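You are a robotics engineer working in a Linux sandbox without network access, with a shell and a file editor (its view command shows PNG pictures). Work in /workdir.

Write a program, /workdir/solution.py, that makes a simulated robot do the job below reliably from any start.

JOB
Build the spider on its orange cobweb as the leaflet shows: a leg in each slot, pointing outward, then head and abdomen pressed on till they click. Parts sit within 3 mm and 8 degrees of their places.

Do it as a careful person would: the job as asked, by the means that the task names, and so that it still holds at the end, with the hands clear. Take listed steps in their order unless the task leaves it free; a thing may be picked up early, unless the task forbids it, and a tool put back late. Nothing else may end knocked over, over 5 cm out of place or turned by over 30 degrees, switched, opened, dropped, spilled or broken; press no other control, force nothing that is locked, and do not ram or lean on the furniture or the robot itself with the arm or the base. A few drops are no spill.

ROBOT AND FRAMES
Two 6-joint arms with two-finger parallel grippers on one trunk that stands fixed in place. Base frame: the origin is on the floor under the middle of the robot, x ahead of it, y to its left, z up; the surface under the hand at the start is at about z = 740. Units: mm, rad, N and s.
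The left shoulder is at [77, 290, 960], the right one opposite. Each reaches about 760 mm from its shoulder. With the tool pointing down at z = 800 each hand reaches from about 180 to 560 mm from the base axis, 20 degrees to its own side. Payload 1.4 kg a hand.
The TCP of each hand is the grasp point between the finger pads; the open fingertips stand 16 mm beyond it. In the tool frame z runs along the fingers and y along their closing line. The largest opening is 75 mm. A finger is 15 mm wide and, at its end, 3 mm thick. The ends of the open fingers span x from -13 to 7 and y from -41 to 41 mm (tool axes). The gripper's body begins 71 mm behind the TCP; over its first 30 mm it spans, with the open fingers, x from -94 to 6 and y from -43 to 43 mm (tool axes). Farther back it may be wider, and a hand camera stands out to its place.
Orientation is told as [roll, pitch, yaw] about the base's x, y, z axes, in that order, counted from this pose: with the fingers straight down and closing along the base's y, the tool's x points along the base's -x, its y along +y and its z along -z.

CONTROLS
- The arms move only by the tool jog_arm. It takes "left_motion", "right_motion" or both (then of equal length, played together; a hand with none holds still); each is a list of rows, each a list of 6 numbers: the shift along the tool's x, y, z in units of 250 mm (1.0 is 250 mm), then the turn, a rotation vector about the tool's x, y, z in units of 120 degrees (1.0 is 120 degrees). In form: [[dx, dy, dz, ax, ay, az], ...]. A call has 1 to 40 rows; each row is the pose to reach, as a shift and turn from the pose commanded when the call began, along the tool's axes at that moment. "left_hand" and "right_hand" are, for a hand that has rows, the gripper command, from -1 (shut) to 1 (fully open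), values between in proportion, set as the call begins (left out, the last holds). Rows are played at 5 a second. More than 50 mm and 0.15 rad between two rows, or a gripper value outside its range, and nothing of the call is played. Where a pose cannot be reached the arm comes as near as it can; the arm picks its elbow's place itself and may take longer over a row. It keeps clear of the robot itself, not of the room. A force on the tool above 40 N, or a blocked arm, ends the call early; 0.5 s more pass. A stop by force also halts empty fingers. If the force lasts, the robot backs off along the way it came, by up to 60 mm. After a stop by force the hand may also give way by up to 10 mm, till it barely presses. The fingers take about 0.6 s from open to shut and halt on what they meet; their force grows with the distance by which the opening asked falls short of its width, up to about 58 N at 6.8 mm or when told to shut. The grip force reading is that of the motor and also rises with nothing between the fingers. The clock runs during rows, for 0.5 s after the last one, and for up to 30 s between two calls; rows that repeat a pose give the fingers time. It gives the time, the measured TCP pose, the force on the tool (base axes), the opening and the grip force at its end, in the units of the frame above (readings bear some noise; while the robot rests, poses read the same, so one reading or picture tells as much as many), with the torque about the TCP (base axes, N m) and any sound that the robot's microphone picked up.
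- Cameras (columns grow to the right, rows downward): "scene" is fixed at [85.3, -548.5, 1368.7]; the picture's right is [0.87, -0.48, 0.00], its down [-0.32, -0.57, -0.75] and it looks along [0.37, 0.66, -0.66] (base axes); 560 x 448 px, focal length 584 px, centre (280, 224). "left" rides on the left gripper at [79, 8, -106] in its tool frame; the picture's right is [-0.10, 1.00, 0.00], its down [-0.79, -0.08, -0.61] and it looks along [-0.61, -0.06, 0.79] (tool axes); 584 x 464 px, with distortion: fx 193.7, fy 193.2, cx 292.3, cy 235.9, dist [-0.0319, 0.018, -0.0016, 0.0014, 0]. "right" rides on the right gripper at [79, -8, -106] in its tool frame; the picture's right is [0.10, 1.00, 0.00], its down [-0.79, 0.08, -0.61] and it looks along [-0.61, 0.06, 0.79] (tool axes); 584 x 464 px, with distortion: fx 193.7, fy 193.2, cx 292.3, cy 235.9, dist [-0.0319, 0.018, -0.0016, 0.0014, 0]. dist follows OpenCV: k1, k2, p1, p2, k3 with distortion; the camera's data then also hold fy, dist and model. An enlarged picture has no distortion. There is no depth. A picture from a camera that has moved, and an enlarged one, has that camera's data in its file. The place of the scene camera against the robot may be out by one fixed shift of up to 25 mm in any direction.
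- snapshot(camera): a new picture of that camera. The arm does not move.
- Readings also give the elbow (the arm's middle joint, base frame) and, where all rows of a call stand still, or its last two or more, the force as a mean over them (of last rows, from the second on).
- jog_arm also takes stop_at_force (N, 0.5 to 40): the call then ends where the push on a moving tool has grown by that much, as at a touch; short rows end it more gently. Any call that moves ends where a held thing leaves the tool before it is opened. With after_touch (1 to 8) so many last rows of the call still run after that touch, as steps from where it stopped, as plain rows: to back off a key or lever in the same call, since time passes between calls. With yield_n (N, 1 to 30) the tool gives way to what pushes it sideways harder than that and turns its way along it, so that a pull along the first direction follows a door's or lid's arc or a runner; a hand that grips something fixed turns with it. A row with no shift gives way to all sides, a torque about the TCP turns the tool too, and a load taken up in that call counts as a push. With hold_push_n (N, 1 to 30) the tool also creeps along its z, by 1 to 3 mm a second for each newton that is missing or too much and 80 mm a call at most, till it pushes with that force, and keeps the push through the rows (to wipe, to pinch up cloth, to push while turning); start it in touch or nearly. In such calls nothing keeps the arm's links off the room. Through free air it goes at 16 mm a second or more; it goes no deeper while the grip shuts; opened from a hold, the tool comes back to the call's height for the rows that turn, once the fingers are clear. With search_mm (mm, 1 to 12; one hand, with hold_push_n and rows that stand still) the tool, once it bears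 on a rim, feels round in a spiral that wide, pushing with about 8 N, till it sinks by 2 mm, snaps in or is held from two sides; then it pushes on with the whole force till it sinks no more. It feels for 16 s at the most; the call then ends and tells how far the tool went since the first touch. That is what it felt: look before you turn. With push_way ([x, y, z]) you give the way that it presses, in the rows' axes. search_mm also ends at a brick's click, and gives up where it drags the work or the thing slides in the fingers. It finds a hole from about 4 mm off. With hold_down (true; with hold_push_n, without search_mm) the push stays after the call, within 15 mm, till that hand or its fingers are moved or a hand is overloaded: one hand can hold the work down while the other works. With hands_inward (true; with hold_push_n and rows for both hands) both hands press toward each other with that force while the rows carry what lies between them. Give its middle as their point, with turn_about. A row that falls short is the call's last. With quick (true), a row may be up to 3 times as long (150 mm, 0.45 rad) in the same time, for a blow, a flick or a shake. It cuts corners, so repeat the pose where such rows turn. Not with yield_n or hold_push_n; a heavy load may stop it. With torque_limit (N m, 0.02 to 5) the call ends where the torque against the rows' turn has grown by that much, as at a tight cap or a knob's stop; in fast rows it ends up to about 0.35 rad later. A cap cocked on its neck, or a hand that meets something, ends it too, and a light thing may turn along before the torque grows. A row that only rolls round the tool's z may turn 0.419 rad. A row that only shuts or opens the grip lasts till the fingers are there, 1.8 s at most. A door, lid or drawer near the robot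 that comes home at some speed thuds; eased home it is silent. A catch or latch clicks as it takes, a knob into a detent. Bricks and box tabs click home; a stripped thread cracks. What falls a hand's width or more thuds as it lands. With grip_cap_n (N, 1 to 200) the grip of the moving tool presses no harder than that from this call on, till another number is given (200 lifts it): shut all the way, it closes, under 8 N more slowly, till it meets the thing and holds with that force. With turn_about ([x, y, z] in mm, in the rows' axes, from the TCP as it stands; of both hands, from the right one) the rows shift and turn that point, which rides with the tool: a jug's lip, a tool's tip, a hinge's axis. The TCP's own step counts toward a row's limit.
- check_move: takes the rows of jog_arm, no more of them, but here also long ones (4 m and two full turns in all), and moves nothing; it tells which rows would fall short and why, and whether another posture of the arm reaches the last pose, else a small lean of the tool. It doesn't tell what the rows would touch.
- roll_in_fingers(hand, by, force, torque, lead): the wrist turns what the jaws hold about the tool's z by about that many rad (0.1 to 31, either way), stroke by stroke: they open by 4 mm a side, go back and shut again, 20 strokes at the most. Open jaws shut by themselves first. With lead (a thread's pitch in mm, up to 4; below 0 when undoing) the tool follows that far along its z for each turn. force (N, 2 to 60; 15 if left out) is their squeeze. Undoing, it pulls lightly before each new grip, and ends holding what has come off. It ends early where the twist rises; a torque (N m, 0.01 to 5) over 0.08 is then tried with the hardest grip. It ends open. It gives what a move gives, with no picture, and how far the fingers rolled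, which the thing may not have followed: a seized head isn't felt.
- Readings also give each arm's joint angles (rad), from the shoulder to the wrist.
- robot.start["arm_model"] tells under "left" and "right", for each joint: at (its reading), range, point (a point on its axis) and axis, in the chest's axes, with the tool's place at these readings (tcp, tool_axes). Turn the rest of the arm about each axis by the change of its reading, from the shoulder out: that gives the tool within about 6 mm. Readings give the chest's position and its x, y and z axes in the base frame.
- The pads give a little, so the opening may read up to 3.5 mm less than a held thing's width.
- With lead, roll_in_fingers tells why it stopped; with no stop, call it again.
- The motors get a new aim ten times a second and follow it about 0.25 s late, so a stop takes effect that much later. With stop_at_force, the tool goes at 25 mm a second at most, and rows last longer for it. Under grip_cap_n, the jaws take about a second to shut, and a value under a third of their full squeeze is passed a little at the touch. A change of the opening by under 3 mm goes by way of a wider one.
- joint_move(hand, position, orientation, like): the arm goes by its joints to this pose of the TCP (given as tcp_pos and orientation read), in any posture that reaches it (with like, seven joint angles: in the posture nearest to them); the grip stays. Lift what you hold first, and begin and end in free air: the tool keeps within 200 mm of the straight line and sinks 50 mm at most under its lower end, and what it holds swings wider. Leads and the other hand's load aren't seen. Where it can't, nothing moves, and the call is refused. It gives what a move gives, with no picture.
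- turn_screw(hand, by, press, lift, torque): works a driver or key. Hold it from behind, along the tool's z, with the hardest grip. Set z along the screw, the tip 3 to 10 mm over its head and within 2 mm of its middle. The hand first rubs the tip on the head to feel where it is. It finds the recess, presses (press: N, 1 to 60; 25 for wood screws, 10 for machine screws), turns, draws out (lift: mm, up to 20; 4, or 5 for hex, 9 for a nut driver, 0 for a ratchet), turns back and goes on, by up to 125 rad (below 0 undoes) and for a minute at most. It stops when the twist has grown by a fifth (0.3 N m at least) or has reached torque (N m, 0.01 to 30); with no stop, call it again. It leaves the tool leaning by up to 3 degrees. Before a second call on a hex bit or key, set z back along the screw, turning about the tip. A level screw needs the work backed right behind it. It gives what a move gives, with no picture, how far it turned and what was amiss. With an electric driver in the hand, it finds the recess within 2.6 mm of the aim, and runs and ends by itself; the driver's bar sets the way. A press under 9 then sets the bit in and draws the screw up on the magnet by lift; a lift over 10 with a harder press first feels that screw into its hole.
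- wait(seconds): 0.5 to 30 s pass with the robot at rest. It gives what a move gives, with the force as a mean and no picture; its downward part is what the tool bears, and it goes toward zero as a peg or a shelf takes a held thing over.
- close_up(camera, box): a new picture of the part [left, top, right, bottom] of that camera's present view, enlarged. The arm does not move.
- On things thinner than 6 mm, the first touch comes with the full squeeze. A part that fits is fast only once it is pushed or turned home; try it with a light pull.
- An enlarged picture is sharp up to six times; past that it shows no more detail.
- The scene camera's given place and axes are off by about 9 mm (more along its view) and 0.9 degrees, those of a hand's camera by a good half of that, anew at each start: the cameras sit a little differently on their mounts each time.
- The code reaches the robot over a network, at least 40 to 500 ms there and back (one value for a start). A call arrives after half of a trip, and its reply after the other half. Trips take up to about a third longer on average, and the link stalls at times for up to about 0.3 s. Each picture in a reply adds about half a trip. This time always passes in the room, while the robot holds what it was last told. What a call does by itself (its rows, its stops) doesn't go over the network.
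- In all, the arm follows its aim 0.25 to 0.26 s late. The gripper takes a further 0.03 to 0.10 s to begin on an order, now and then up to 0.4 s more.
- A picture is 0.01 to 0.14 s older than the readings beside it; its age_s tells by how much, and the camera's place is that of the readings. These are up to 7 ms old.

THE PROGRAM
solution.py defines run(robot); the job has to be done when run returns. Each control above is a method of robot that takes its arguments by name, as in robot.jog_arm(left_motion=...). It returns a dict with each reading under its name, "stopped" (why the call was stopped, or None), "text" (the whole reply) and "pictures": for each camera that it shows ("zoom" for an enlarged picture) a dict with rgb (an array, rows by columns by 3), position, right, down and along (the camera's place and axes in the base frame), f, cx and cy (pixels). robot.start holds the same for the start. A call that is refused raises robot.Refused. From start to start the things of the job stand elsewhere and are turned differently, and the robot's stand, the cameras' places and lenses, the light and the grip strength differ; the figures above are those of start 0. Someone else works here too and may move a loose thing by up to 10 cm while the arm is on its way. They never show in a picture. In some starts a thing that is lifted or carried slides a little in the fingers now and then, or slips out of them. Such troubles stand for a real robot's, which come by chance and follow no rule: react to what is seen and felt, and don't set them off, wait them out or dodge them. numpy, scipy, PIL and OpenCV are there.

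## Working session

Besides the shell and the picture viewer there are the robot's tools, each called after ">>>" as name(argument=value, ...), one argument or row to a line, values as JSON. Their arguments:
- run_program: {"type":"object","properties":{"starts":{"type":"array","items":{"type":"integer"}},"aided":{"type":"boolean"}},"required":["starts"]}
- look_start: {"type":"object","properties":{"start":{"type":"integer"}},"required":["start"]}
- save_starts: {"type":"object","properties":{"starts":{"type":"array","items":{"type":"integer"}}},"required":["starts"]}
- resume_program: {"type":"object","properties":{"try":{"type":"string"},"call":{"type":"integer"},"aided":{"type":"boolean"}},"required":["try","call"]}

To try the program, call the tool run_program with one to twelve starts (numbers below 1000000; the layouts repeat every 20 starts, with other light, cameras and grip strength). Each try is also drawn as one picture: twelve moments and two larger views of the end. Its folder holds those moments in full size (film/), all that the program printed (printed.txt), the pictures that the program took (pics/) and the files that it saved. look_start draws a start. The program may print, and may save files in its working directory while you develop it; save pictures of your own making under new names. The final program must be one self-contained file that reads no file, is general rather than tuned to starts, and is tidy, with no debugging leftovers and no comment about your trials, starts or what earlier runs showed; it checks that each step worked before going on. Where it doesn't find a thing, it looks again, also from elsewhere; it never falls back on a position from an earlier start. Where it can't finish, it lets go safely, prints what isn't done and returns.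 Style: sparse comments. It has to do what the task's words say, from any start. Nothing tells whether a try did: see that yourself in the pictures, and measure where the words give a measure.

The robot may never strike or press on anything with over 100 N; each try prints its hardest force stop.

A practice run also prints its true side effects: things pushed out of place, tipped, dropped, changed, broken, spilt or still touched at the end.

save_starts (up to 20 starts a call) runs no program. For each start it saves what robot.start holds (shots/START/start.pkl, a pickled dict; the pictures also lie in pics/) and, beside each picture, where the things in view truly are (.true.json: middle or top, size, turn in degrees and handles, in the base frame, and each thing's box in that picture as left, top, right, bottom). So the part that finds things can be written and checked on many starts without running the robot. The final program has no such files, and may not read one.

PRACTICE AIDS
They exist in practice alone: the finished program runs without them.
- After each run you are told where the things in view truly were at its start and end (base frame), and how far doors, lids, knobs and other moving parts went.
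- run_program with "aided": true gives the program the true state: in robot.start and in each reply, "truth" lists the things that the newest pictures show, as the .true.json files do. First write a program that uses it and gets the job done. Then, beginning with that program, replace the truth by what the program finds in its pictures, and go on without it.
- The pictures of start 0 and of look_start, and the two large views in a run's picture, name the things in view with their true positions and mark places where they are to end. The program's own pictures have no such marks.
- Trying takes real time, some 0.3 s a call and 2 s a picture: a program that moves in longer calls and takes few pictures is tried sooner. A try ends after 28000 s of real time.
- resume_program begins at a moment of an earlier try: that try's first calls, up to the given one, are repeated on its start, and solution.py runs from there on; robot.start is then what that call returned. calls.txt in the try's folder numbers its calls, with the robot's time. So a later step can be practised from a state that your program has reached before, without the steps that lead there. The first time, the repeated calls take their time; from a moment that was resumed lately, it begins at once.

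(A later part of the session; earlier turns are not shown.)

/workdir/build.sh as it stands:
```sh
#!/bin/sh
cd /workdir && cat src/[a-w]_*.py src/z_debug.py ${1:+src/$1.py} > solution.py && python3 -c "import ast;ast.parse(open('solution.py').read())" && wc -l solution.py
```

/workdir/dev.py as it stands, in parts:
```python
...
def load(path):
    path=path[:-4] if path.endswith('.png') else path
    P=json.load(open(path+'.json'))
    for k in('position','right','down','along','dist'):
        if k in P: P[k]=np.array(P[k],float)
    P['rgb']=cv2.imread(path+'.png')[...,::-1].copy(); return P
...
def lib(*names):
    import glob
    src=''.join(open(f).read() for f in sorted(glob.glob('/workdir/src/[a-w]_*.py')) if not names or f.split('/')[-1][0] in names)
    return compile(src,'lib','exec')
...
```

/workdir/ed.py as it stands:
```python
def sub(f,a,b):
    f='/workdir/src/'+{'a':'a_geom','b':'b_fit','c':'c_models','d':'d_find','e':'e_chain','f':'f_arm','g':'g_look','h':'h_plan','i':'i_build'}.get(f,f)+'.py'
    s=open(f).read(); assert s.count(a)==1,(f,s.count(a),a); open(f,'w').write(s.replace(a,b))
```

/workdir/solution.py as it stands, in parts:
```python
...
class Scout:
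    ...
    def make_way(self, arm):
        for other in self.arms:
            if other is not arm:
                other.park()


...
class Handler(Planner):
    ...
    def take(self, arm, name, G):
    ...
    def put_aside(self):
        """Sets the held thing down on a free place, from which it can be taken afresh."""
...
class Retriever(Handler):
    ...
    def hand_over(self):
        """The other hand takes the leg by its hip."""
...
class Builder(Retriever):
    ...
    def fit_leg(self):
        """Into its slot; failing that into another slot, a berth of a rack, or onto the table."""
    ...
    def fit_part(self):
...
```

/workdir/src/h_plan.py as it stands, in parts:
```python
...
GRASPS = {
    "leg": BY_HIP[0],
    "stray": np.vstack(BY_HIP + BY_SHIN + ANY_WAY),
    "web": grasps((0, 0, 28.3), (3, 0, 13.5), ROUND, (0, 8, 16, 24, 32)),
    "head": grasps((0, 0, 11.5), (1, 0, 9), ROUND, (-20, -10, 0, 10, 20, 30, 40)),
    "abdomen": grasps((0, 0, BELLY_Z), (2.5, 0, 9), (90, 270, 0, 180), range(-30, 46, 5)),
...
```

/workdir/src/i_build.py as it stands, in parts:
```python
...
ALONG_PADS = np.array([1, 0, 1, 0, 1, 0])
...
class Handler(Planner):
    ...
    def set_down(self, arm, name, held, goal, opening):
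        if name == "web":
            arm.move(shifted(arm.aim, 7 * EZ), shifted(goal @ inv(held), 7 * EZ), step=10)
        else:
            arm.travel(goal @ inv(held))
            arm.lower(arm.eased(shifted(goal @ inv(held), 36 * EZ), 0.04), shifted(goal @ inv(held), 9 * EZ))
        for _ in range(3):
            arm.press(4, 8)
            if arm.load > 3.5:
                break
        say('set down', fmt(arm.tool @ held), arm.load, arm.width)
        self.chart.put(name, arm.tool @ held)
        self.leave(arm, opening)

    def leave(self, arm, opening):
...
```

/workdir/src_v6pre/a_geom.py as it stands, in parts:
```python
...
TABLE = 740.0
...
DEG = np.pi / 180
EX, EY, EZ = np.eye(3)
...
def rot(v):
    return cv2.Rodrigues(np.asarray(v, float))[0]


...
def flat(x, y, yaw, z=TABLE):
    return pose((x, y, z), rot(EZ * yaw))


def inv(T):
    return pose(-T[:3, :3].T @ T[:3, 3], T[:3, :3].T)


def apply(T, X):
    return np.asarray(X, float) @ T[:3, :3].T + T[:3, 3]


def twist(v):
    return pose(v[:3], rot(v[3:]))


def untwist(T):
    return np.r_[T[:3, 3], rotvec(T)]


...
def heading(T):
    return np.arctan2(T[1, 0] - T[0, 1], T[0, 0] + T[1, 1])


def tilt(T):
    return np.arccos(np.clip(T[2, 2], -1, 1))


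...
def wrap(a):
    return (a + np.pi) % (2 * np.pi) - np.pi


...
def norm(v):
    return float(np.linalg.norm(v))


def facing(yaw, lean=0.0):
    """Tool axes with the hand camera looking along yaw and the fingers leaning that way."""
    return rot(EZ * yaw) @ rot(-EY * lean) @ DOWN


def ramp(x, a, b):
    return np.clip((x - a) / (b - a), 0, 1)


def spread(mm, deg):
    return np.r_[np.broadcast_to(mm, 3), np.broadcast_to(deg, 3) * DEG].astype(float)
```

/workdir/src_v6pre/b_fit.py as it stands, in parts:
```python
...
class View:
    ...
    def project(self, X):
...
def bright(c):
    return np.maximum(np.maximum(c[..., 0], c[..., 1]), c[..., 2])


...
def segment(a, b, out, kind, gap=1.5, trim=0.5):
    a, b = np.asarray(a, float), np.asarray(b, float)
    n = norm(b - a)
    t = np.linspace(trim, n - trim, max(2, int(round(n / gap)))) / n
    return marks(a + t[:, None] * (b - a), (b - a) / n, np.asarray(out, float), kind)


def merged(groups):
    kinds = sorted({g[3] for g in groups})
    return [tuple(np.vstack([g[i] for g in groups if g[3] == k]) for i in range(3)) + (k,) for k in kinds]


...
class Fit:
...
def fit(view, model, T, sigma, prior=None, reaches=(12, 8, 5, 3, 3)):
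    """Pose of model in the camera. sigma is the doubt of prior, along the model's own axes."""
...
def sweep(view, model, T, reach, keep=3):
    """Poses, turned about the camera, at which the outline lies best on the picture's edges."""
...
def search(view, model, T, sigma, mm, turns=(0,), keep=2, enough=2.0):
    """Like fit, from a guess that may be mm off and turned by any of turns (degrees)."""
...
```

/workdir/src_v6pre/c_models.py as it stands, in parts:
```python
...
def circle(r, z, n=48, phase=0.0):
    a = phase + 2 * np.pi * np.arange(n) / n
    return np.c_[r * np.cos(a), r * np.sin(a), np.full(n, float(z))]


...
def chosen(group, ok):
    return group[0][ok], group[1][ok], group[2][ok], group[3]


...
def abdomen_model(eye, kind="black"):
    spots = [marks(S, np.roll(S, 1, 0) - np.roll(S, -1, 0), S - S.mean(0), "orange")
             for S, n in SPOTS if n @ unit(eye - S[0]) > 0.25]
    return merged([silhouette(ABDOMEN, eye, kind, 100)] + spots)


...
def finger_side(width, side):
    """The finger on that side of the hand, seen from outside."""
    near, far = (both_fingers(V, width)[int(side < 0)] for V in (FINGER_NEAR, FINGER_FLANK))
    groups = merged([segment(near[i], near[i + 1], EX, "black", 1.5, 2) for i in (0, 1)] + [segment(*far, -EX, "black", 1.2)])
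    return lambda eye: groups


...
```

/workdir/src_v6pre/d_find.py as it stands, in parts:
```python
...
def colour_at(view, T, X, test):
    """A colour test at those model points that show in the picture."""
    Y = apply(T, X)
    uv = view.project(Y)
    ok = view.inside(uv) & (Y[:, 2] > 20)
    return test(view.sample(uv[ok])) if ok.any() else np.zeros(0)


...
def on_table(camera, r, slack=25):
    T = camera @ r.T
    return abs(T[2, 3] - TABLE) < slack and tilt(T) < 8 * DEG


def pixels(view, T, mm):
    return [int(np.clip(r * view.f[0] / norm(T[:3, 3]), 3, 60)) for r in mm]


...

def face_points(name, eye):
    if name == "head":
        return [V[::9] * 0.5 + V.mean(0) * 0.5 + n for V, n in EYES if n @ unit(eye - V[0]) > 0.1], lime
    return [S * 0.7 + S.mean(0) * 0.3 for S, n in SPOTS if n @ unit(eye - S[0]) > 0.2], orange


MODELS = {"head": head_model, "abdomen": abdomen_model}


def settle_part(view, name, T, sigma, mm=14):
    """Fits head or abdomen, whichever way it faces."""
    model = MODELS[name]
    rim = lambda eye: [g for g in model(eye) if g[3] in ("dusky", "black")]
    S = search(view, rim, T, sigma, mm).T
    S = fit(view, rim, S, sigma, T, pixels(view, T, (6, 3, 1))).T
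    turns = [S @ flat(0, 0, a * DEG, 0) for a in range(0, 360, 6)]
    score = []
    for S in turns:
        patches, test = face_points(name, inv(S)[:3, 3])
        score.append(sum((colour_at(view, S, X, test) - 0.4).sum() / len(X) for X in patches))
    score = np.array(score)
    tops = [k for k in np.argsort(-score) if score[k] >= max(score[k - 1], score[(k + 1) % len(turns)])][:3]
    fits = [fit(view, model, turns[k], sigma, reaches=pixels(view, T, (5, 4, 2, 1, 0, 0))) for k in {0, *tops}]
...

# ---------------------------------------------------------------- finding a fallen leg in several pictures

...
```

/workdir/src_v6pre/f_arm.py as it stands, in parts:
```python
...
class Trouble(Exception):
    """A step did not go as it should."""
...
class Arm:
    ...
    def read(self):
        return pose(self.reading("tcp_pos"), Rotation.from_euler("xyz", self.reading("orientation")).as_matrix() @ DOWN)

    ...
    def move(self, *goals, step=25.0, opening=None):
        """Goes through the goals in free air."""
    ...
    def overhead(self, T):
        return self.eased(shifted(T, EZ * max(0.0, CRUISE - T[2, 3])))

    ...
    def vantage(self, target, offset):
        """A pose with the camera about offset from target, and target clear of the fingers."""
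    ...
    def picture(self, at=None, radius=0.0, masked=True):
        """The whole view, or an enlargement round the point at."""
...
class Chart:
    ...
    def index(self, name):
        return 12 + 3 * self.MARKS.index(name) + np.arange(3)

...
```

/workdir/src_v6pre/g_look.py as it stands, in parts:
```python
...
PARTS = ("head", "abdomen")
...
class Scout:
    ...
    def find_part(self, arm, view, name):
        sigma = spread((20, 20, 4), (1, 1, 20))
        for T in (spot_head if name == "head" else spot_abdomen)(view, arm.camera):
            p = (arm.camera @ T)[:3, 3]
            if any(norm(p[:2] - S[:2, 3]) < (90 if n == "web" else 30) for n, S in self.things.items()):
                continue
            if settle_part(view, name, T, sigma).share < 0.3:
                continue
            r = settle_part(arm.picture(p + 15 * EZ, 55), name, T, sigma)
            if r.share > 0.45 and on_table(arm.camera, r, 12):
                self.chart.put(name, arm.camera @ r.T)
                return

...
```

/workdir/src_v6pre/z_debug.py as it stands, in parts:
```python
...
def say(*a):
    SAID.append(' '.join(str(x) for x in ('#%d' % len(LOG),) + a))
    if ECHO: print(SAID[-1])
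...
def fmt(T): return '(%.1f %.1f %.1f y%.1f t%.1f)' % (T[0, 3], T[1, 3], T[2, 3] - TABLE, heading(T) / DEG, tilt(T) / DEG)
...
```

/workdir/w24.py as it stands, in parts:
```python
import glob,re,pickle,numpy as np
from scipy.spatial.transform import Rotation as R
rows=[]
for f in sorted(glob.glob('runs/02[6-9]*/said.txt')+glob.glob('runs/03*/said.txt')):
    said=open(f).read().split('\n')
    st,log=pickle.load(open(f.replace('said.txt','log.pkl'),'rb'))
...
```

```bash
cd /workdir; cat > w27.py <<'EOF'
from dev import *
import pickle,sys,time
exec(lib('a','b','c','d'))
H=pickle.load(open('hp1.pkl','rb'))+pickle.load(open('hp2.pkl','rb'))
def view(h):
    P=json.load(open(h['file'][:-4]+'.json'));P['rgb']=cv2.imread(h['file'])[...,::-1].copy()
    v=View(P,h['gain']);v.mask=np.unpackbits(h['mask'])[:v.h*v.w].reshape(h['shape']);return v
sigma=spread((20,20,4),(1,1,20))
def test(fn,label,show=False):
    t=time.time()
    for name in('head','abdomen'):
        for zoom in(0,1):
            S=[];Y=[];F=[]
            for h in H:
                if h['name']!=name or h['zoom']!=zoom: continue
                r=fn(view(h),name,h['T'],sigma)
                if h['e']<55:
                    y=abs(wrap(heading(h['cam']@r.T)-heading(h['true'])))/DEG;S.append(r.share);Y.append(y)
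                    if show and zoom and (r.share<0.5 or y>12): print(h['file'],name,'%.2f %.0f'%(r.share,y))
                else: F.append(r.share)
            S,Y,F=map(np.array,(S,Y,F));lim=0.45 if zoom else 0.3
            print(label,name,'zoom' if zoom else 'wide','n',len(S),'pass',(S>lim).sum(),'wrong yaw',((S>lim)&(Y>12)).sum(),'median %.2f'%np.median(S),'false',len(F),(F>lim).sum(),'%.2f'%F.max(initial=0))
    print('%.0fs'%(time.time()-t))
if __name__=='__main__': test(settle_part,'old',True)
EOF
python3 w27.py
```

```text
Traceback (most recent call last):
  File "/workdir/w27.py", line 24, in <module>
    if __name__=='__main__': test(settle_part,'old',True)
                             ~~~~^^^^^^^^^^^^^^^^^^^^^^^^
  File "/workdir/w27.py", line 16, in test
    r=fn(view(h),name,h['T'],sigma)
         ~~~~^^^
  File "/workdir/w27.py", line 7, in view
    v=View(P,h['gain']);v.mask=np.unpackbits(h['mask'])[:v.h*v.w].reshape(h['shape']);return v
                               ~~~~~~~~~~~~~~~~~~~~~~~~~~~~~~~~~~~~~~~~~~^^^^^^^^^^^^
ValueError: cannot reshape array of size 269808 into shape (464,584)
```

```bash
cd /workdir; python3 - <<'EOF'
s=open('w27.py').read()
s=s.replace("def view(h):\n","""import glob
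for h in H:
    if not h['zoom']: h['file']=max(f for f in glob.glob(h['d']+'/pics/*.png') if f<=h['file'] and 'zoom' not in f)
def view(h):\n""")
open('w27.py','w').write(s)
EOF
python3 w27.py
```

```text
old head wide n 39 pass 39 wrong yaw 14 median 0.56 false 0 0 0.00
runs/029_start61/pics/009_zoom.png head 0.86 31
old head zoom n 39 pass 39 wrong yaw 1 median 0.78 false 0 0 0.00
old abdomen wide n 103 pass 103 wrong yaw 52 median 0.56 false 153 70 1.00
runs/029_start59/pics/011_zoom.png abdomen 0.23 143
runs/029_start60/pics/011_zoom.png abdomen 0.22 146
runs/029_start60/pics/020_zoom.png abdomen 0.16 114
runs/029_start61/pics/011_zoom.png abdomen 0.40 2
runs/029_start61/pics/019_zoom.png abdomen 0.25 178
runs/029_start61/pics/024_zoom.png abdomen 0.43 4
runs/029_start62/pics/010_zoom.png abdomen 0.33 38
runs/029_start62/pics/019_zoom.png abdomen 0.31 162
runs/029_start62/pics/026_zoom.png abdomen 0.25 128
runs/029_start62/pics/031_zoom.png abdomen 0.32 177
runs/029_start62/pics/039_zoom.png abdomen 0.22 132
runs/029_start63/pics/011_zoom.png abdomen 0.19 38
runs/029_start65/pics/011_zoom.png abdomen 0.48 7
runs/029_start67/pics/010_zoom.png abdomen 0.39 9
runs/029_start68/pics/010_zoom.png abdomen 0.35 179
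runs/034_start0/pics/032_zoom.png abdomen 0.15 180
runs/034_start0/pics/039_zoom.png abdomen 0.12 94
runs/034_start0/pics/046_zoom.png abdomen 0.20 174
runs/034_start0/pics/053_zoom.png abdomen 0.08 106
runs/034_start0/pics/073_zoom.png abdomen 0.21 88
runs/034_start0/pics/078_zoom.png abdomen 0.20 0
runs/034_start0/pics/087_zoom.png abdomen 0.16 153
runs/034_start0/pics/093_zoom.png abdomen 0.13 120
runs/034_start0/pics/099_zoom.png abdomen 0.15 48
runs/034_start0/pics/105_zoom.png abdomen 0.17 153
runs/034_start0/pics/123_zoom.png abdomen 0.23 102
runs/034_start0/pics/129_zoom.png abdomen 0.15 178
runs/034_start0/pics/134_zoom.png abdomen 0.24 127
runs/034_start0/pics/139_zoom.png abdomen 0.20 39
runs/034_start0/pics/145_zoom.png abdomen 0.18 158
runs/034_start0/pics/150_zoom.png abdomen 0.13 80
runs/034_start0/pics/156_zoom.png abdomen 0.18 167
runs/034_start0/pics/162_zoom.png abdomen 0.11 111
runs/034_start0/pics/180_zoom.png abdomen 0.24 114
runs/034_start0/pics/185_zoom.png abdomen 0.18 152
runs/034_start0/pics/194_zoom.png abdomen 0.15 90
runs/034_start0/pics/202_zoom.png abdomen 0.13 98
runs/034_start0/pics/207_zoom.png abdomen 0.27 159
runs/034_start0/pics/213_zoom.png abdomen 0.13 77
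runs/034_start0/pics/229_zoom.png abdomen 0.25 94
runs/034_start0/pics/233_zoom.png abdomen 0.19 152
runs/034_start15/pics/032_zoom.png abdomen 0.43 7
runs/028_start43/pics/011_zoom.png abdomen 0.45 1
runs/028_start47/pics/011_zoom.png abdomen 0.42 5
runs/028_start50/pics/011_zoom.png abdomen 0.27 178
runs/028_start51/pics/011_zoom.png abdomen 0.37 169
runs/028_start52/pics/011_zoom.png abdomen 0.45 10
runs/028_start53/pics/011_zoom.png abdomen 0.23 142
runs/028_start57/pics/013_zoom.png abdomen 0.45 24
runs/033_start72/pics/012_zoom.png abdomen 0.45 10
runs/033_start72/pics/020_zoom.png abdomen 0.39 2
runs/033_start73/pics/011_zoom.png abdomen 0.23 65
runs/033_start75/pics/011_zoom.png abdomen 0.45 8
runs/033_start77/pics/012_zoom.png abdomen 0.33 160
runs/033_start78/pics/011_zoom.png abdomen 0.26 155
runs/033_start80/pics/011_zoom.png abdomen 0.25 148
runs/033_start80/pics/020_zoom.png abdomen 0.16 116
runs/033_start80/pics/028_zoom.png abdomen 0.23 149
runs/033_start80/pics/035_zoom.png abdomen 0.16 138
runs/033_start80/pics/057_zoom.png abdomen 0.29 138
runs/033_start80/pics/064_zoom.png abdomen 0.15 176
old abdomen zoom n 103 pass 45 wrong yaw 1 median 0.40 false 71 0 0.35
178s
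```

```bash
cd /workdir; cat > w28.py <<'EOF'
import w27,sys
from w27 import *
w27.H[:]=[h for h in H if h['name']=='abdomen' and h['zoom']]
def make(yaws,mm0,keep=2):
  def settle(view, name, T, sigma, mm=mm0):
    model = MODELS[name]
    rim = lambda eye: [g for g in model(eye) if g[3] in ("dusky", "black")]
    G=[T@flat(0,0,a*DEG,0) for a in yaws]
    S=max((fit(view, rim, search(view, rim, g, sigma, mm,keep=keep).T, sigma, g, pixels(view, T, (6, 3, 1,0,0))) for g in G),key=lambda r:r.hits).T
    turns = [S @ flat(0, 0, a * DEG, 0) for a in range(0, 360, 6)]
    score = []
    for S in turns:
        patches, test = face_points(name, inv(S)[:3, 3])
        score.append(sum((colour_at(view, S, X, test) - 0.4).sum() / len(X) for X in patches))
    score = np.array(score)
    tops = [k for k in np.argsort(-score) if score[k] >= max(score[k - 1], score[(k + 1) % len(turns)])][:3]
    fits = [fit(view, model, turns[k], sigma, reaches=pixels(view, T, (5, 4, 2, 1, 0, 0))) for k in {0, 30, *tops}]
    return max(fits, key=lambda r: r.hits)
  return settle
if __name__=='__main__':
  if sys.argv[1]=='a': test(make((0,45,90,135),14),'4yaw',True)
  else: test(make((0,45,90,135),22),'4yaw22',True)
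EOF
python3 w28.py a > o1.txt & python3 w28.py b; wait; cat o1.txt
```

```text
4yaw22 head wide n 0 pass 0 wrong yaw 0 median nan false 0 0 0.00
4yaw22 head zoom n 0 pass 0 wrong yaw 0 median nan false 0 0 0.00
4yaw22 abdomen wide n 0 pass 0 wrong yaw 0 median nan false 0 0 0.00
runs/029_start53/pics/011_zoom.png abdomen 0.38 13
runs/029_start59/pics/011_zoom.png abdomen 0.41 5
runs/029_start61/pics/011_zoom.png abdomen 0.40 3
runs/029_start62/pics/010_zoom.png abdomen 0.45 14
runs/029_start62/pics/026_zoom.png abdomen 0.50 12
runs/029_start63/pics/011_zoom.png abdomen 0.44 0
runs/029_start65/pics/011_zoom.png abdomen 0.48 6
runs/029_start67/pics/010_zoom.png abdomen 0.38 9
runs/032_start34/pics/011_zoom.png abdomen 0.44 8
runs/034_start0/pics/046_zoom.png abdomen 0.37 11
runs/034_start0/pics/073_zoom.png abdomen 0.34 161
runs/034_start0/pics/078_zoom.png abdomen 0.42 15
runs/034_start0/pics/084_zoom.png abdomen 0.32 18
runs/034_start0/pics/087_zoom.png abdomen 0.37 3
runs/034_start0/pics/099_zoom.png abdomen 0.35 6
runs/034_start0/pics/123_zoom.png abdomen 0.39 21
runs/034_start0/pics/129_zoom.png abdomen 0.40 15
runs/034_start0/pics/134_zoom.png abdomen 0.32 17
runs/034_start0/pics/180_zoom.png abdomen 0.35 19
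runs/034_start0/pics/185_zoom.png abdomen 0.42 15
runs/034_start0/pics/191_zoom.png abdomen 0.32 19
runs/034_start0/pics/229_zoom.png abdomen 0.25 66
runs/034_start0/pics/233_zoom.png abdomen 0.42 15
runs/034_start0/pics/239_zoom.png abdomen 0.32 17
runs/034_start15/pics/032_zoom.png abdomen 0.45 9
runs/028_start43/pics/011_zoom.png abdomen 0.45 1
runs/028_start47/pics/011_zoom.png abdomen 0.42 5
runs/028_start50/pics/011_zoom.png abdomen 0.28 179
runs/028_start51/pics/011_zoom.png abdomen 0.37 13
runs/028_start52/pics/011_zoom.png abdomen 0.46 10
runs/028_start53/pics/011_zoom.png abdomen 0.41 13
runs/028_start54/pics/011_zoom.png abdomen 0.47 7
runs/028_start57/pics/013_zoom.png abdomen 0.46 24
runs/033_start71/pics/011_zoom.png abdomen 0.47 11
runs/033_start72/pics/012_zoom.png abdomen 0.45 10
runs/033_start72/pics/020_zoom.png abdomen 0.41 176
runs/033_start74/pics/011_zoom.png abdomen 0.38 6
runs/033_start75/pics/011_zoom.png abdomen 0.48 8
runs/033_start77/pics/012_zoom.png abdomen 0.24 59
runs/033_start79/pics/011_zoom.png abdomen 0.38 5
runs/033_start80/pics/011_zoom.png abdomen 0.37 6
runs/033_start80/pics/057_zoom.png abdomen 0.42 16
runs/033_start80/pics/064_zoom.png abdomen 0.41 15
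runs/033_start80/pics/071_zoom.png abdomen 0.37 17
4yaw22 abdomen zoom n 103 pass 68 wrong yaw 3 median 0.72 false 71 0 0.35
154s
4yaw head wide n 0 pass 0 wrong yaw 0 median nan false 0 0 0.00
4yaw head zoom n 0 pass 0 wrong yaw 0 median nan false 0 0 0.00
4yaw abdomen wide n 0 pass 0 wrong yaw 0 median nan false 0 0 0.00
runs/029_start53/pics/011_zoom.png abdomen 0.39 13
runs/029_start59/pics/011_zoom.png abdomen 0.41 5
runs/029_start61/pics/011_zoom.png abdomen 0.40 3
runs/029_start62/pics/010_zoom.png abdomen 0.45 14
runs/029_start62/pics/026_zoom.png abdomen 0.50 12
runs/029_start63/pics/011_zoom.png abdomen 0.44 0
runs/029_start65/pics/011_zoom.png abdomen 0.48 6
runs/029_start67/pics/010_zoom.png abdomen 0.37 9
runs/029_start68/pics/010_zoom.png abdomen 0.43 4
runs/032_start34/pics/011_zoom.png abdomen 0.44 8
runs/034_start0/pics/073_zoom.png abdomen 0.34 161
runs/034_start0/pics/078_zoom.png abdomen 0.43 15
runs/034_start0/pics/084_zoom.png abdomen 0.32 18
runs/034_start0/pics/123_zoom.png abdomen 0.40 21
runs/034_start0/pics/134_zoom.png abdomen 0.32 10
runs/034_start0/pics/180_zoom.png abdomen 0.35 18
runs/034_start0/pics/185_zoom.png abdomen 0.42 15
runs/034_start0/pics/191_zoom.png abdomen 0.32 19
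runs/034_start0/pics/229_zoom.png abdomen 0.34 162
runs/034_start0/pics/233_zoom.png abdomen 0.40 15
runs/034_start0/pics/239_zoom.png abdomen 0.32 17
runs/034_start15/pics/032_zoom.png abdomen 0.46 9
runs/028_start43/pics/011_zoom.png abdomen 0.43 1
runs/028_start47/pics/011_zoom.png abdomen 0.41 5
runs/028_start50/pics/011_zoom.png abdomen 0.28 179
runs/028_start51/pics/011_zoom.png abdomen 0.35 11
runs/028_start52/pics/011_zoom.png abdomen 0.46 10
runs/028_start53/pics/011_zoom.png abdomen 0.41 13
runs/028_start54/pics/011_zoom.png abdomen 0.46 7
runs/028_start57/pics/013_zoom.png abdomen 0.46 24
runs/033_start71/pics/011_zoom.png abdomen 0.46 11
runs/033_start72/pics/012_zoom.png abdomen 0.45 10
runs/033_start72/pics/020_zoom.png abdomen 0.41 176
runs/033_start74/pics/011_zoom.png abdomen 0.38 6
runs/033_start75/pics/011_zoom.png abdomen 0.47 8
runs/033_start77/pics/012_zoom.png abdomen 0.26 118
runs/033_start78/pics/011_zoom.png abdomen 0.49 7
runs/033_start79/pics/011_zoom.png abdomen 0.39 5
runs/033_start80/pics/011_zoom.png abdomen 0.34 14
runs/033_start80/pics/057_zoom.png abdomen 0.42 16
runs/033_start80/pics/064_zoom.png abdomen 0.42 15
runs/033_start80/pics/071_zoom.png abdomen 0.37 17
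4yaw abdomen zoom n 103 pass 71 wrong yaw 2 median 0.72 false 71 0 0.34
155s
numpy/_core/fromnumeric.py:3860: RuntimeWarning: Mean of empty slice.
  return _methods._mean(a, axis=axis, dtype=dtype,
numpy/_core/_methods.py:144: RuntimeWarning: invalid value encountered in scalar divide
  ret = ret.dtype.type(ret / rcount)
numpy/_core/fromnumeric.py:3860: RuntimeWarning: Mean of empty slice.
  return _methods._mean(a, axis=axis, dtype=dtype,
numpy/_core/_methods.py:144: RuntimeWarning: invalid value encountered in scalar divide
  ret = ret.dtype.type(ret / rcount)
```

```bash
cd /workdir; cat dev.py | head -40; cat > w29.py <<'EOF'
from w28 import *
fn=make((0,45,90,135),14)
ims=[]
for key in sys.argv[1:]:
    h=[h for h in w27.H if key in h['file']][0];v=view(h);r=fn(v,'abdomen',h['T'],sigma)
    im=np.ascontiguousarray(np.clip(v.rgb,0,255).astype(np.uint8)[...,::-1])
    for T,c in((h['T'],(255,0,0)),(r.T,(0,255,0))):
        for g in abdomen_model(inv(T)[:3,3]):
            for uv in v.project(apply(T,g[0])): cv2.circle(im,tuple(int(round(x)) for x in uv),1,c,-1)
    print(key,'%.2f'%r.share,untwist(inv(h['true'])@h['cam']@r.T).round(2),norm(r.T[:3,3]))
    ims.append(cv2.resize(im,(584,464)))
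cv2.imwrite('m1.png',np.vstack([np.hstack(ims[:3]),np.hstack(ims[3:6])]))
EOF
python3 w29.py 033_start80/pics/011 034_start0/pics/078 028_start57/pics/013 029_start53/pics/011 028_start50/pics/011 033_start77/pics/012
```

```text
import json,cv2,numpy as np
np.set_printoptions(precision=2,suppress=True,linewidth=160)
def load(path):
    path=path[:-4] if path.endswith('.png') else path
    P=json.load(open(path+'.json'))
    for k in('position','right','down','along','dist'):
        if k in P: P[k]=np.array(P[k],float)
    P['rgb']=cv2.imread(path+'.png')[...,::-1].copy(); return P
def KM(P): return np.array([[P['f'],0,P['cx']],[0,P.get('fy',P['f']),P['cy']],[0,0,1]])
def lib(*names):
    import glob
    src=''.join(open(f).read() for f in sorted(glob.glob('/workdir/src/[a-w]_*.py')) if not names or f.split('/')[-1][0] in names)
    return compile(src,'lib','exec')
def campose(P):
    T=np.eye(4);u,_,v=np.linalg.svd(np.array([P['right'],P['down'],P['along']]).T);T[:3,:3]=u@v;T[:3,3]=P['position'];return T
def draw(view,items,sc=2,name=None):
    im=cv2.resize(np.clip(view.rgb,0,255).astype(np.uint8),None,fx=sc,fy=sc,interpolation=cv2.INTER_CUBIC)[...,::-1].copy()
    for k,(model,T) in enumerate(items):
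        col=[(0,255,0),(255,255,0),(0,255,255),(255,0,255)][k%4]
        for g in model(np.linalg.inv(T)[:3,3]):
            for p in (view.project(g[0]@T[:3,:3].T+T[:3,3])+0.5)*sc-0.5:
                if abs(p).max()<5000: cv2.circle(im,tuple(int(round(a*16)) for a in p),12,col,-1,cv2.LINE_AA,4)
    if name: cv2.imwrite(name,im)
    return im
def grid(ims,n,name):
    H=max(i.shape[0] for i in ims);W=max(i.shape[1] for i in ims)
    o=[cv2.copyMakeBorder(i,0,H-i.shape[0],0,W-i.shape[1],0) for i in ims]
    while len(o)%n:o.append(0*o[0])
    cv2.imwrite(name,np.vstack([np.hstack(o[i:i+n]) for i in range(0,len(o),n)]))
def bundle(G,views,Ts,mk,p0,sp,reaches=(8,6,4,3,3),fix=None):
    """joint fit of shape params p and one pose per view; mk(p) gives a model with a fixed set of marks per eye"""
    p=np.array(p0,float);Ts=list(Ts);n=len(p);sp=np.broadcast_to(sp,n)
    for reach in reaches:
        rows=[];models=[mk(p+0.01*e) for e in np.eye(n)];m0=mk(p)
        for k,(v,T) in enumerate(zip(views,Ts)):
            eye=np.linalg.inv(T)[:3,3]
            X0=np.vstack([g[0] for g in m0(eye)])
            X,uv,nn,R=G['responses'](v,T,m0,reach);d,w=G['peaks'](R,reach)
            from scipy.spatial import cKDTree
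            idx=cKDTree(X0).query(X)[1]
033_start80/pics/011 0.34 [ 15.29 -10.32  16.17  -0.02  -0.01   0.24] 427.2263905963293
034_start0/pics/078 0.43 [-16.69 -16.14  17.93  -0.     0.01  -0.26] 367.6192838684057
028_start57/pics/013 0.46 [ 38.57 -21.18  27.85   0.01   0.02   0.41] 572.3255417910752
029_start53/pics/011 0.39 [-22.11  -7.49  20.86   0.01   0.    -0.22] 514.0244936930238
028_start50/pics/011 0.28 [-34.21   9.5   -8.4    0.     0.01  -3.12] 563.240824789998
033_start77/pics/012 0.26 [  3.36 -11.43  -3.11   0.    -0.    -2.06] 619.1755217539434
```

View /workdir/m1.png

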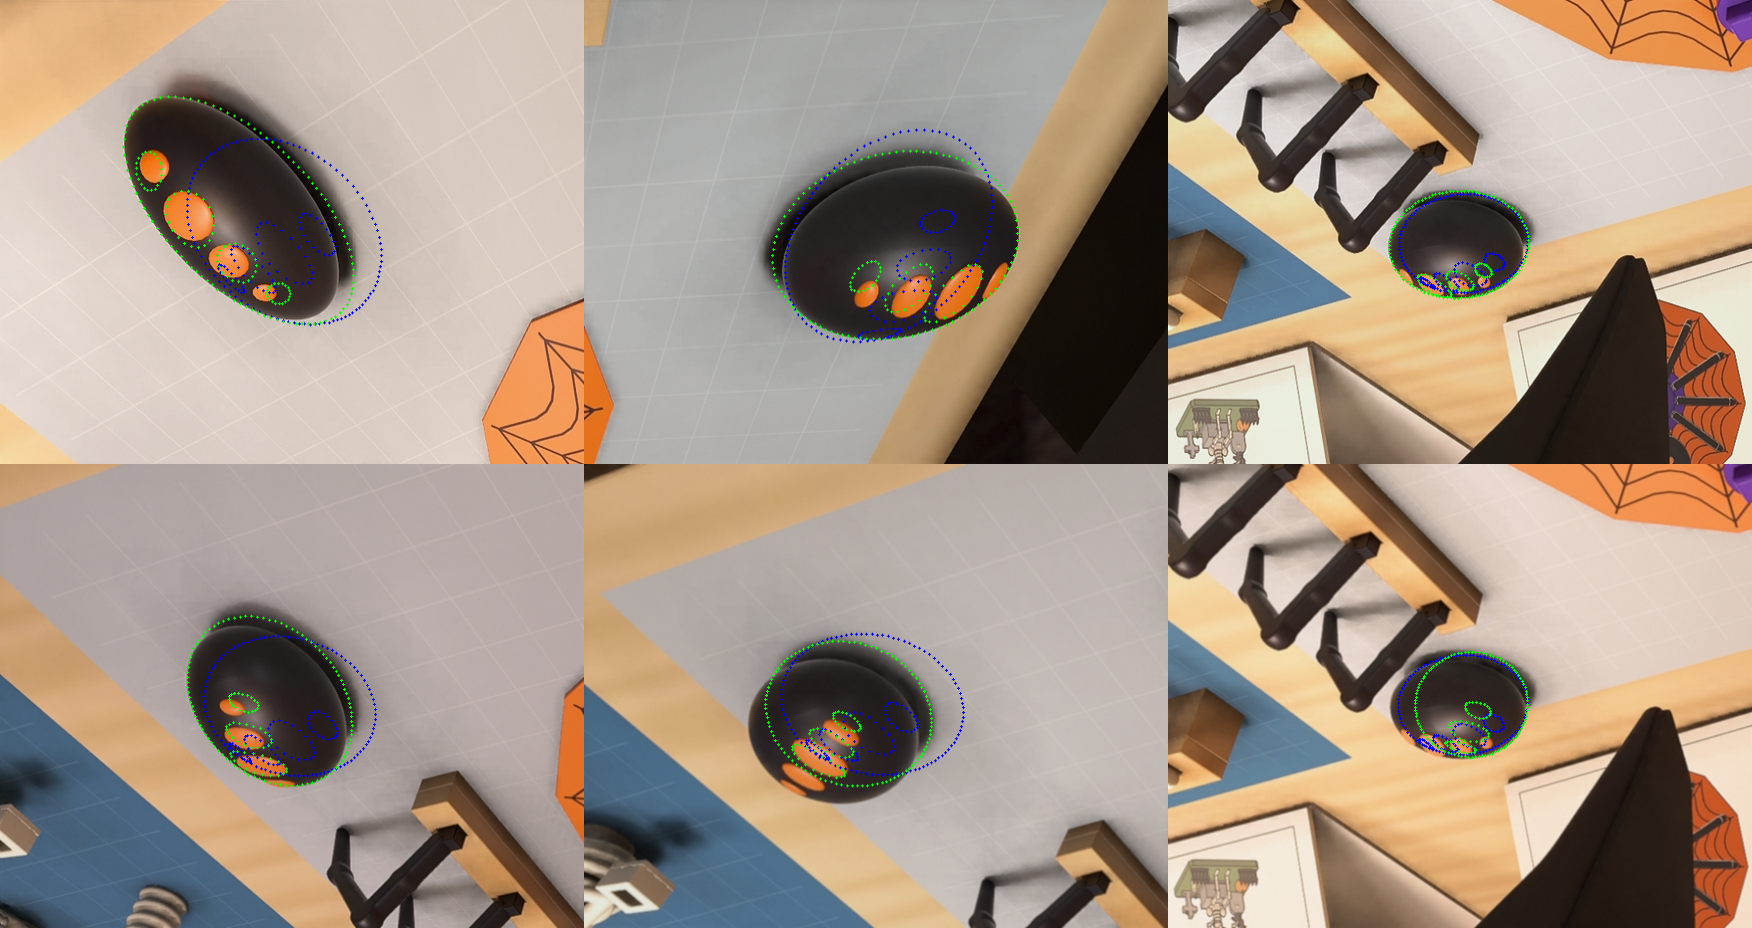

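```bash
cd /workdir; cat > w30.py <<'EOF'
import w27,sys,warnings
warnings.simplefilter('ignore')
from w27 import *
w27.H[:]=[h for h in H if h['name']=='abdomen' and h['zoom']]
def upper(model,z):
    return lambda eye:[chosen(g,g[0][:,2]>z) for g in model(eye)]
def makeB(yaws,mm0,z,keep=2):
  def settle(view, name, T, sigma, mm=mm0):
    model = upper(MODELS[name],z)
    rim = lambda eye: [g for g in model(eye) if g[3] in ("dusky", "black")]
    G=[T@flat(0,0,a*DEG,0) for a in yaws]
    S=max((fit(view, rim, search(view, rim, g, sigma, mm,keep=keep).T, sigma, g, pixels(view, T, (6, 3, 1,0,0))) for g in G),key=lambda r:r.hits).T
    turns = [S @ flat(0, 0, a * DEG, 0) for a in range(0, 360, 6)]
    score = []
    for S in turns:
        patches, test = face_points(name, inv(S)[:3, 3])
        score.append(sum((colour_at(view, S, X, test) - 0.4).sum() / len(X) for X in patches))
    score = np.array(score)
    tops = [k for k in np.argsort(-score) if score[k] >= max(score[k - 1], score[(k + 1) % len(turns)])][:3]
    fits = [fit(view, model, turns[k], sigma, reaches=pixels(view, T, (5, 4, 2, 1, 0, 0))) for k in {0, 30, *tops}]
    return max(fits, key=lambda r: r.hits)
  return settle
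def makeC(step,mm0,z):
  def settle(view, name, T, sigma, mm=mm0):
    model = upper(MODELS[name],z)
    reach=int(np.clip(mm*view.f[0]/norm(T[:3,3]),4,90))
    best=Fit(T)
    for a in range(0,360,step):
        G=T@flat(0,0,a*DEG,0)
        S=sweep(view,model,G,reach,1)[0]
        best=max(best,fit(view,model,S,sigma,G,pixels(view,T,(4,3,2,1,0,0))),key=lambda r:r.hits)
        if best.share>0.75: break
    return best
  return settle
if __name__=='__main__':
  if sys.argv[1]=='a': test(makeB((0,60,120),22,15),'B',True)
  else: test(makeC(30,22,15),'C',True)
EOF
python3 w30.py a > o1.txt & python3 w30.py b | grep -v " n 0"; wait; grep -v " n 0" o1.txt
```

```text
C abdomen zoom n 103 pass 103 wrong yaw 0 median 0.89 false 71 0 0.38
95s
B abdomen zoom n 103 pass 103 wrong yaw 0 median 0.89 false 71 0 0.38
97s
```

```bash
cd /workdir; cat > w31.py <<'EOF'
import w27,sys,warnings
warnings.simplefilter('ignore')
from w27 import *
def resting(name):
    return lambda eye:[chosen(g,(g[0][:,2]>15)|(g[3]!='black')) for g in MODELS[name](eye)]
def makeC(step,mm0):
  def settle(view, name, T, sigma, mm=mm0):
    model = resting(name)
    reach=int(np.clip(mm*view.f[0]/norm(T[:3,3]),4,90))
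    fits=[]
    for a in range(0,360,step):
        G=T@flat(0,0,a*DEG,0)
        fits.append(fit(view,model,sweep(view,model,G,reach,1)[0],sigma,G,pixels(view,T,(4,3,2,1,0,0))))
    return max(fits,key=lambda r:r.hits-0.4*r.count)
  return settle
def makeB(yaws,mm0,keep=2):
  def settle(view, name, T, sigma, mm=mm0):
    model = resting(name)
    rim = lambda eye: [g for g in model(eye) if g[3] in ("dusky", "black")]
    G=[T@flat(0,0,a*DEG,0) for a in yaws]
    S=max((fit(view, rim, search(view, rim, g, sigma, mm,keep=keep).T, sigma, g, pixels(view, T, (6, 3, 1,0,0))) for g in G),key=lambda r:r.hits).T
    turns = [S @ flat(0, 0, a * DEG, 0) for a in range(0, 360, 6)]
    score = []
    for S in turns:
        patches, test = face_points(name, inv(S)[:3, 3])
        score.append(sum((colour_at(view, S, X, test) - 0.4).sum() / len(X) for X in patches))
    score = np.array(score)
    tops = [k for k in np.argsort(-score) if score[k] >= max(score[k - 1], score[(k + 1) % len(turns)])][:3]
    fits = [fit(view, model, turns[k], sigma, reaches=pixels(view, T, (5, 4, 2, 1, 0, 0))) for k in {0, 30, *tops}]
    return max(fits, key=lambda r: r.hits-0.4*r.count)
  return settle
if __name__=='__main__':
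  if sys.argv[1]=='a': test(makeB((0,60,120),22),'B',True)
  else: test(makeC(20,22),'C',True)
EOF
python3 w31.py a > o1.txt & python3 w31.py b | grep -v " n 0"; wait; grep -v " n 0" o1.txt
```

```text
Still running in the background as job /tmp/bash_jobs.1000/502cc7533601 (pid 9527).
```

```bash
cat /tmp/bash_jobs.1000/502cc7533601/stdout
```

```text
C head wide n 39 pass 39 wrong yaw 19 median 0.58 false 0 0 0.00
runs/029_start61/pics/009_zoom.png head 0.86 31
C head zoom n 39 pass 39 wrong yaw 1 median 0.77 false 0 0 0.00
C abdomen wide n 103 pass 100 wrong yaw 10 median 0.71 false 153 61 1.00
C abdomen zoom n 103 pass 103 wrong yaw 0 median 0.90 false 71 0 0.38
600s
B head wide n 39 pass 39 wrong yaw 19 median 0.57 false 0 0 0.00
runs/029_start61/pics/009_zoom.png head 0.86 31
B head zoom n 39 pass 39 wrong yaw 1 median 0.77 false 0 0 0.00
B abdomen wide n 103 pass 95 wrong yaw 12 median 0.70 false 153 73 1.00
B abdomen zoom n 103 pass 103 wrong yaw 0 median 0.89 false 71 0 0.38
360s
```

```bash
cd /workdir; python3 - <<'EOF'
from ed import sub
s=open('src/d_find.py').read()
a=s.index('def face_points');b=s.index('# ---------------------------------------------------------------- finding a fallen leg')
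s=s[:a]+'''MODELS = {"head": head_model, "abdomen": abdomen_model}


def settle_part(view, name, T, sigma, mm):
    """Fits head or abdomen on the table, whichever way it faces."""
    def model(eye):
        # The black abdomen's lower rim merges with its shadow.
        return [chosen(g, (g[0][:, 2] > 15) | (g[3] != "black")) for g in MODELS[name](eye)]

    reach, reaches = pixels(view, T, (mm,), 90)[0], pixels(view, T, (4, 3, 2, 1, 0, 0))
    guesses = [T @ flat(0, 0, a * DEG, 0) for a in range(0, 360, 20)]
    fits = [fit(view, model, sweep(view, model, S, reach, 1)[0], sigma, S, reaches) for S in guesses]
    return max(fits, key=lambda r: r.hits - 0.4 * r.count)


'''+s[b:]
open('src/d_find.py','w').write(s)
sub('d','''def pixels(view, T, mm):
    return [int(np.clip(r * view.f[0] / norm(T[:3, 3]), 3, 60)) for r in mm]''','''def pixels(view, T, mm, most=60):
    return [int(np.clip(r * view.f[0] / norm(T[:3, 3]), 3, most)) for r in mm]''')
sub('g','''        sigma = spread((20, 20, 4), (1, 1, 20))
''','')
sub('g','''            if settle_part(view, name, T, sigma).share < 0.3:
                continue
            r = settle_part(arm.picture(p + 15 * EZ, 55), name, T, sigma)
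            if r.share > 0.45 and on_table(arm.camera, r, 12):''','''            r = settle_part(arm.picture(p + 15 * EZ, 55), name, T, spread((20, 20, 4), (1, 1, 20)), 22)
            if r.share > 0.5 and r.hits > 40 and on_table(arm.camera, r, 15):''')
sub('i','''        say('set down', fmt(arm.tool @ held), arm.load, arm.width)
''','''        say('set down', fmt(arm.tool @ held), arm.load, arm.width)
        if (arm.tool @ held - goal)[2, 3] < -12:
            raise Trouble(f"found no table under the {name}")
''')
EOF
cat > w32.py <<'EOF'
from w27 import *
S=[]
for h in H:
    if not h['zoom']: continue
    r=settle_part(view(h),h['name'],h['T'],sigma,22);T=h['cam']@r.T
    S.append((h['name']=='head',h['e']<55,r.share,r.hits,T[2,3]-TABLE,norm((T-h['true'])[:2,3]),tilt(T)/DEG))
S=np.array(S)
for a,b in((1,1),(0,1),(0,0)):
    X=S[(S[:,0]==a)&(S[:,1]==b)][:,2:];print(a,b,len(X));print(np.percentile(X,[0,5,50,95,100],axis=0))
EOF
python3 w32.py; grep -h "set down" runs/0[23]*/said.txt | awk '{print $6}' | sort -n | awk '{a[NR]=$1} END {print NR, a[1],a[2],a[3],a[4],a[int(NR/2)],a[NR-3],a[NR-1],a[NR]}'
```

```text
1 1 39
[[  0.59  95.    -2.79   2.74   0.16]
 [  0.61 100.19  -2.17   3.29   0.22]
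 [  0.77 129.37  -0.83   8.3    0.55]
 [  0.9  152.87   0.58  28.5    1.08]
 [  0.95 160.81   0.97  28.89   1.17]]
0 1 103
[[  0.59  84.79  -6.77   0.58   0.01]
 [  0.8  105.01  -5.66   1.11   0.14]
 [  0.9  129.    -3.21   4.33   0.45]
 [  0.98 167.9   -1.67  24.13   1.08]
 [  0.99 176.85   0.25  35.25   1.23]]
0 0 71
[[  0.09   7.    -7.39 139.28   0.02]
 [  0.14  12.08  -4.58 162.44   0.06]
 [  0.2   23.79  -0.75 439.03   0.49]
 [  0.35  39.9    1.99 480.47   1.28]
 [  0.38  41.     3.39 486.19   1.54]]
158 -20.7 -11.7 -6.0 -5.0 -0.5 20.7 32.4 59.5
```

```bash
cd /workdir; python3 - <<'EOF'
from ed import sub
sub('g','r.hits > 40 and','r.hits > 55 and')
sub('i','[2, 3] < -12:','[2, 3] < -15:')
sub('i','''        self.slot, self.passable, self.sure, self.tries = None, False, False, 0
''','''        self.slot, self.due, self.sure, self.tries = None, False, False, 0
''')
sub('i','''    """A thing in a hand, with its pose in the tool's axes."""
''','''    """A thing in a hand, with its pose in the tool's axes. It is due if it was taken to be passed on or pressed on."""
''')
sub('i','self.hold.passable = way == arm.name','self.hold.due = way == arm.name')
sub('i','''        self.make_way(arm)
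        self.take(arm, name, G)
''','''        self.make_way(arm)
        self.take(arm, name, G)
        self.hold.due = True
''')
sub('i','''        if hold.tries > (3 if hold.name == "leg" else 2) or (hold.name == "stray" and not hold.passable):
            return self.put_aside()
        {"leg": self.fit_leg, "stray": self.hand_over}.get(hold.name, self.fit_part)()
''','''        if hold.name == "leg" and hold.tries <= 3:
            self.fit_leg()
        elif not hold.due or hold.tries > 2:
            self.put_aside()
        elif hold.name == "stray":
            self.hand_over()
        else:
            self.fit_part()
''')
EOF
python3 final.py; awk 'length>120 {print NR": "$0}' solution.py
```

```text
never read: ['_', 'layer', 'run']
undefined: []
unused in fit {'uv'}
unused in box_edges {'i'}
unused in scan {'layer'}
unused in response {'scale'}
2067 lines; over 120: 9 max 145
204:     return ramp(inner, 0.88, 1.05) * np.maximum(ramp(inner / outer, 1.04, 1.2), ramp(bright(b) / (bright(a) + 5), 1.3, 1.7))
579:     groups = merged([segment(near[i], near[i + 1], EX, "black", 1.5, 2) for i in (0, 1)] + [segment(*far, -EX, "black", 1.2)])
1686:             R = facing(0) @ rot(EX * 25 * DEG) @ hold.T[:3, :3] if edgewise else rot(EX * np.pi / 2 * -np.sign(hold.T[2, 1]))
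1690:         take[self.arms.index(hold.arm), np.argmin([norm(untwist(hold.T @ G) / spread(10, 10)) for G in GRASPS[name]])] = 1
1773:                 arm.move(arm.overhead(arm.aim), arm.vantage(target, np.multiply(offset, (1, arm.side, 1))), step=35, opening=75)
1874:         r = max((search(view, leg_ends, T, spread((10, 2, 10), (1, 8, 1)), 24, keep=3) for T in guesses), key=lambda r: r.hits)
1876:         finger = fit(view, finger_side(arm.width, side), r.T @ twist(untwist(inv(r.T) @ finger.T @ hold.T) * ALONG_PADS) @ inv(hold.T), in_plane)
1934:         ease = self.ease(np.array([self.things[base] @ seat @ inv(hold.T) for base, _, seat in homes]))[self.arms.index(arm)]
1986:         return [f"{8 - len(self.filled)} of the legs"] * (len(self.filled) < 8) + [n for n in PARTS if n not in self.fitted]
```

```bash
cd /workdir; python3 - <<'EOF'
from ed import sub
sub('b','''    return ramp(inner, 0.88, 1.05) * np.maximum(ramp(inner / outer, 1.04, 1.2), ramp(bright(b) / (bright(a) + 5), 1.3, 1.7))
''','''    darker = ramp(bright(b) / (bright(a) + 5), 1.3, 1.7)
    return ramp(inner, 0.88, 1.05) * np.maximum(ramp(inner / outer, 1.04, 1.2), darker)
''')
sub('b','''        X, uv, n, R = got
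        d, w0''','''        X, _, n, R = got
        d, w0''')
sub('c','''    groups = merged([segment(near[i], near[i + 1], EX, "black", 1.5, 2) for i in (0, 1)] + [segment(*far, -EX, "black", 1.2)])
''','''    groups = merged([segment(near[i], near[i + 1], EX, "black", 1.5, 2) for i in (0, 1)]
                    + [segment(*far, -EX, "black", 1.2)])
''')
sub('c','for i, j, k in ((0, 1, 2), (1, 2, 0), (2, 0, 1)):','for j, k in ((1, 2), (2, 0), (0, 1)):')
sub('i','''            R = facing(0) @ rot(EX * 25 * DEG) @ hold.T[:3, :3] if edgewise else rot(EX * np.pi / 2 * -np.sign(hold.T[2, 1]))
''','''            leaning = facing(0) @ rot(EX * 25 * DEG) @ hold.T[:3, :3]
            R = leaning if edgewise else rot(EX * np.pi / 2 * -np.sign(hold.T[2, 1]))
''')
sub('i','''        take[self.arms.index(hold.arm), np.argmin([norm(untwist(hold.T @ G) / spread(10, 10)) for G in GRASPS[name]])] = 1
''','''        nearest = np.argmin([norm(untwist(hold.T @ G) / spread(10, 10)) for G in GRASPS[name]])
        take[self.arms.index(hold.arm), nearest] = 1
''')
sub('i','''                arm.move(arm.overhead(arm.aim), arm.vantage(target, np.multiply(offset, (1, arm.side, 1))), step=35, opening=75)
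''','''                vantage = arm.vantage(target, np.multiply(offset, (1, arm.side, 1)))
                arm.move(arm.overhead(arm.aim), vantage, step=35, opening=75)
''')
sub('i','''        r = max((search(view, leg_ends, T, spread((10, 2, 10), (1, 8, 1)), 24, keep=3) for T in guesses), key=lambda r: r.hits)
        in_plane = spread((4, 0.01, 4), (0.01, 3, 0.01))
        finger = fit(view, finger_side(arm.width, side), r.T @ twist(untwist(inv(r.T) @ finger.T @ hold.T) * ALONG_PADS) @ inv(hold.T), in_plane)
''','''        sigma = spread((10, 2, 10), (1, 8, 1))
        r = max((search(view, leg_ends, T, sigma, 24, keep=3) for T in guesses), key=lambda r: r.hits)
        squared = r.T @ twist(untwist(inv(r.T) @ finger.T @ hold.T) * ALONG_PADS) @ inv(hold.T)
        finger = fit(view, finger_side(arm.width, side), squared, spread((4, 0.01, 4), (0.01, 3, 0.01)))
''')
sub('i','''        ease = self.ease(np.array([self.things[base] @ seat @ inv(hold.T) for base, _, seat in homes]))[self.arms.index(arm)]
''','''        seats = np.array([self.things[base] @ seat for base, _, seat in homes])
        ease = self.ease(seats @ inv(hold.T))[self.arms.index(arm)]
''')
sub('i','''        return [f"{8 - len(self.filled)} of the legs"] * (len(self.filled) < 8) + [n for n in PARTS if n not in self.fitted]
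''','''        legs = [f"{8 - len(self.filled)} of the legs"] if len(self.filled) < 8 else []
        return legs + [n for n in PARTS if n not in self.fitted]
''')
EOF
python3 final.py; ./build.sh x4; cp -r src src_v6
```

```text
never read: ['_', 'layer', 'run']
undefined: []
unused in scan {'layer'}
unused in response {'scale'}
2075 lines; over 120: 0 max 120
2122 solution.py
```

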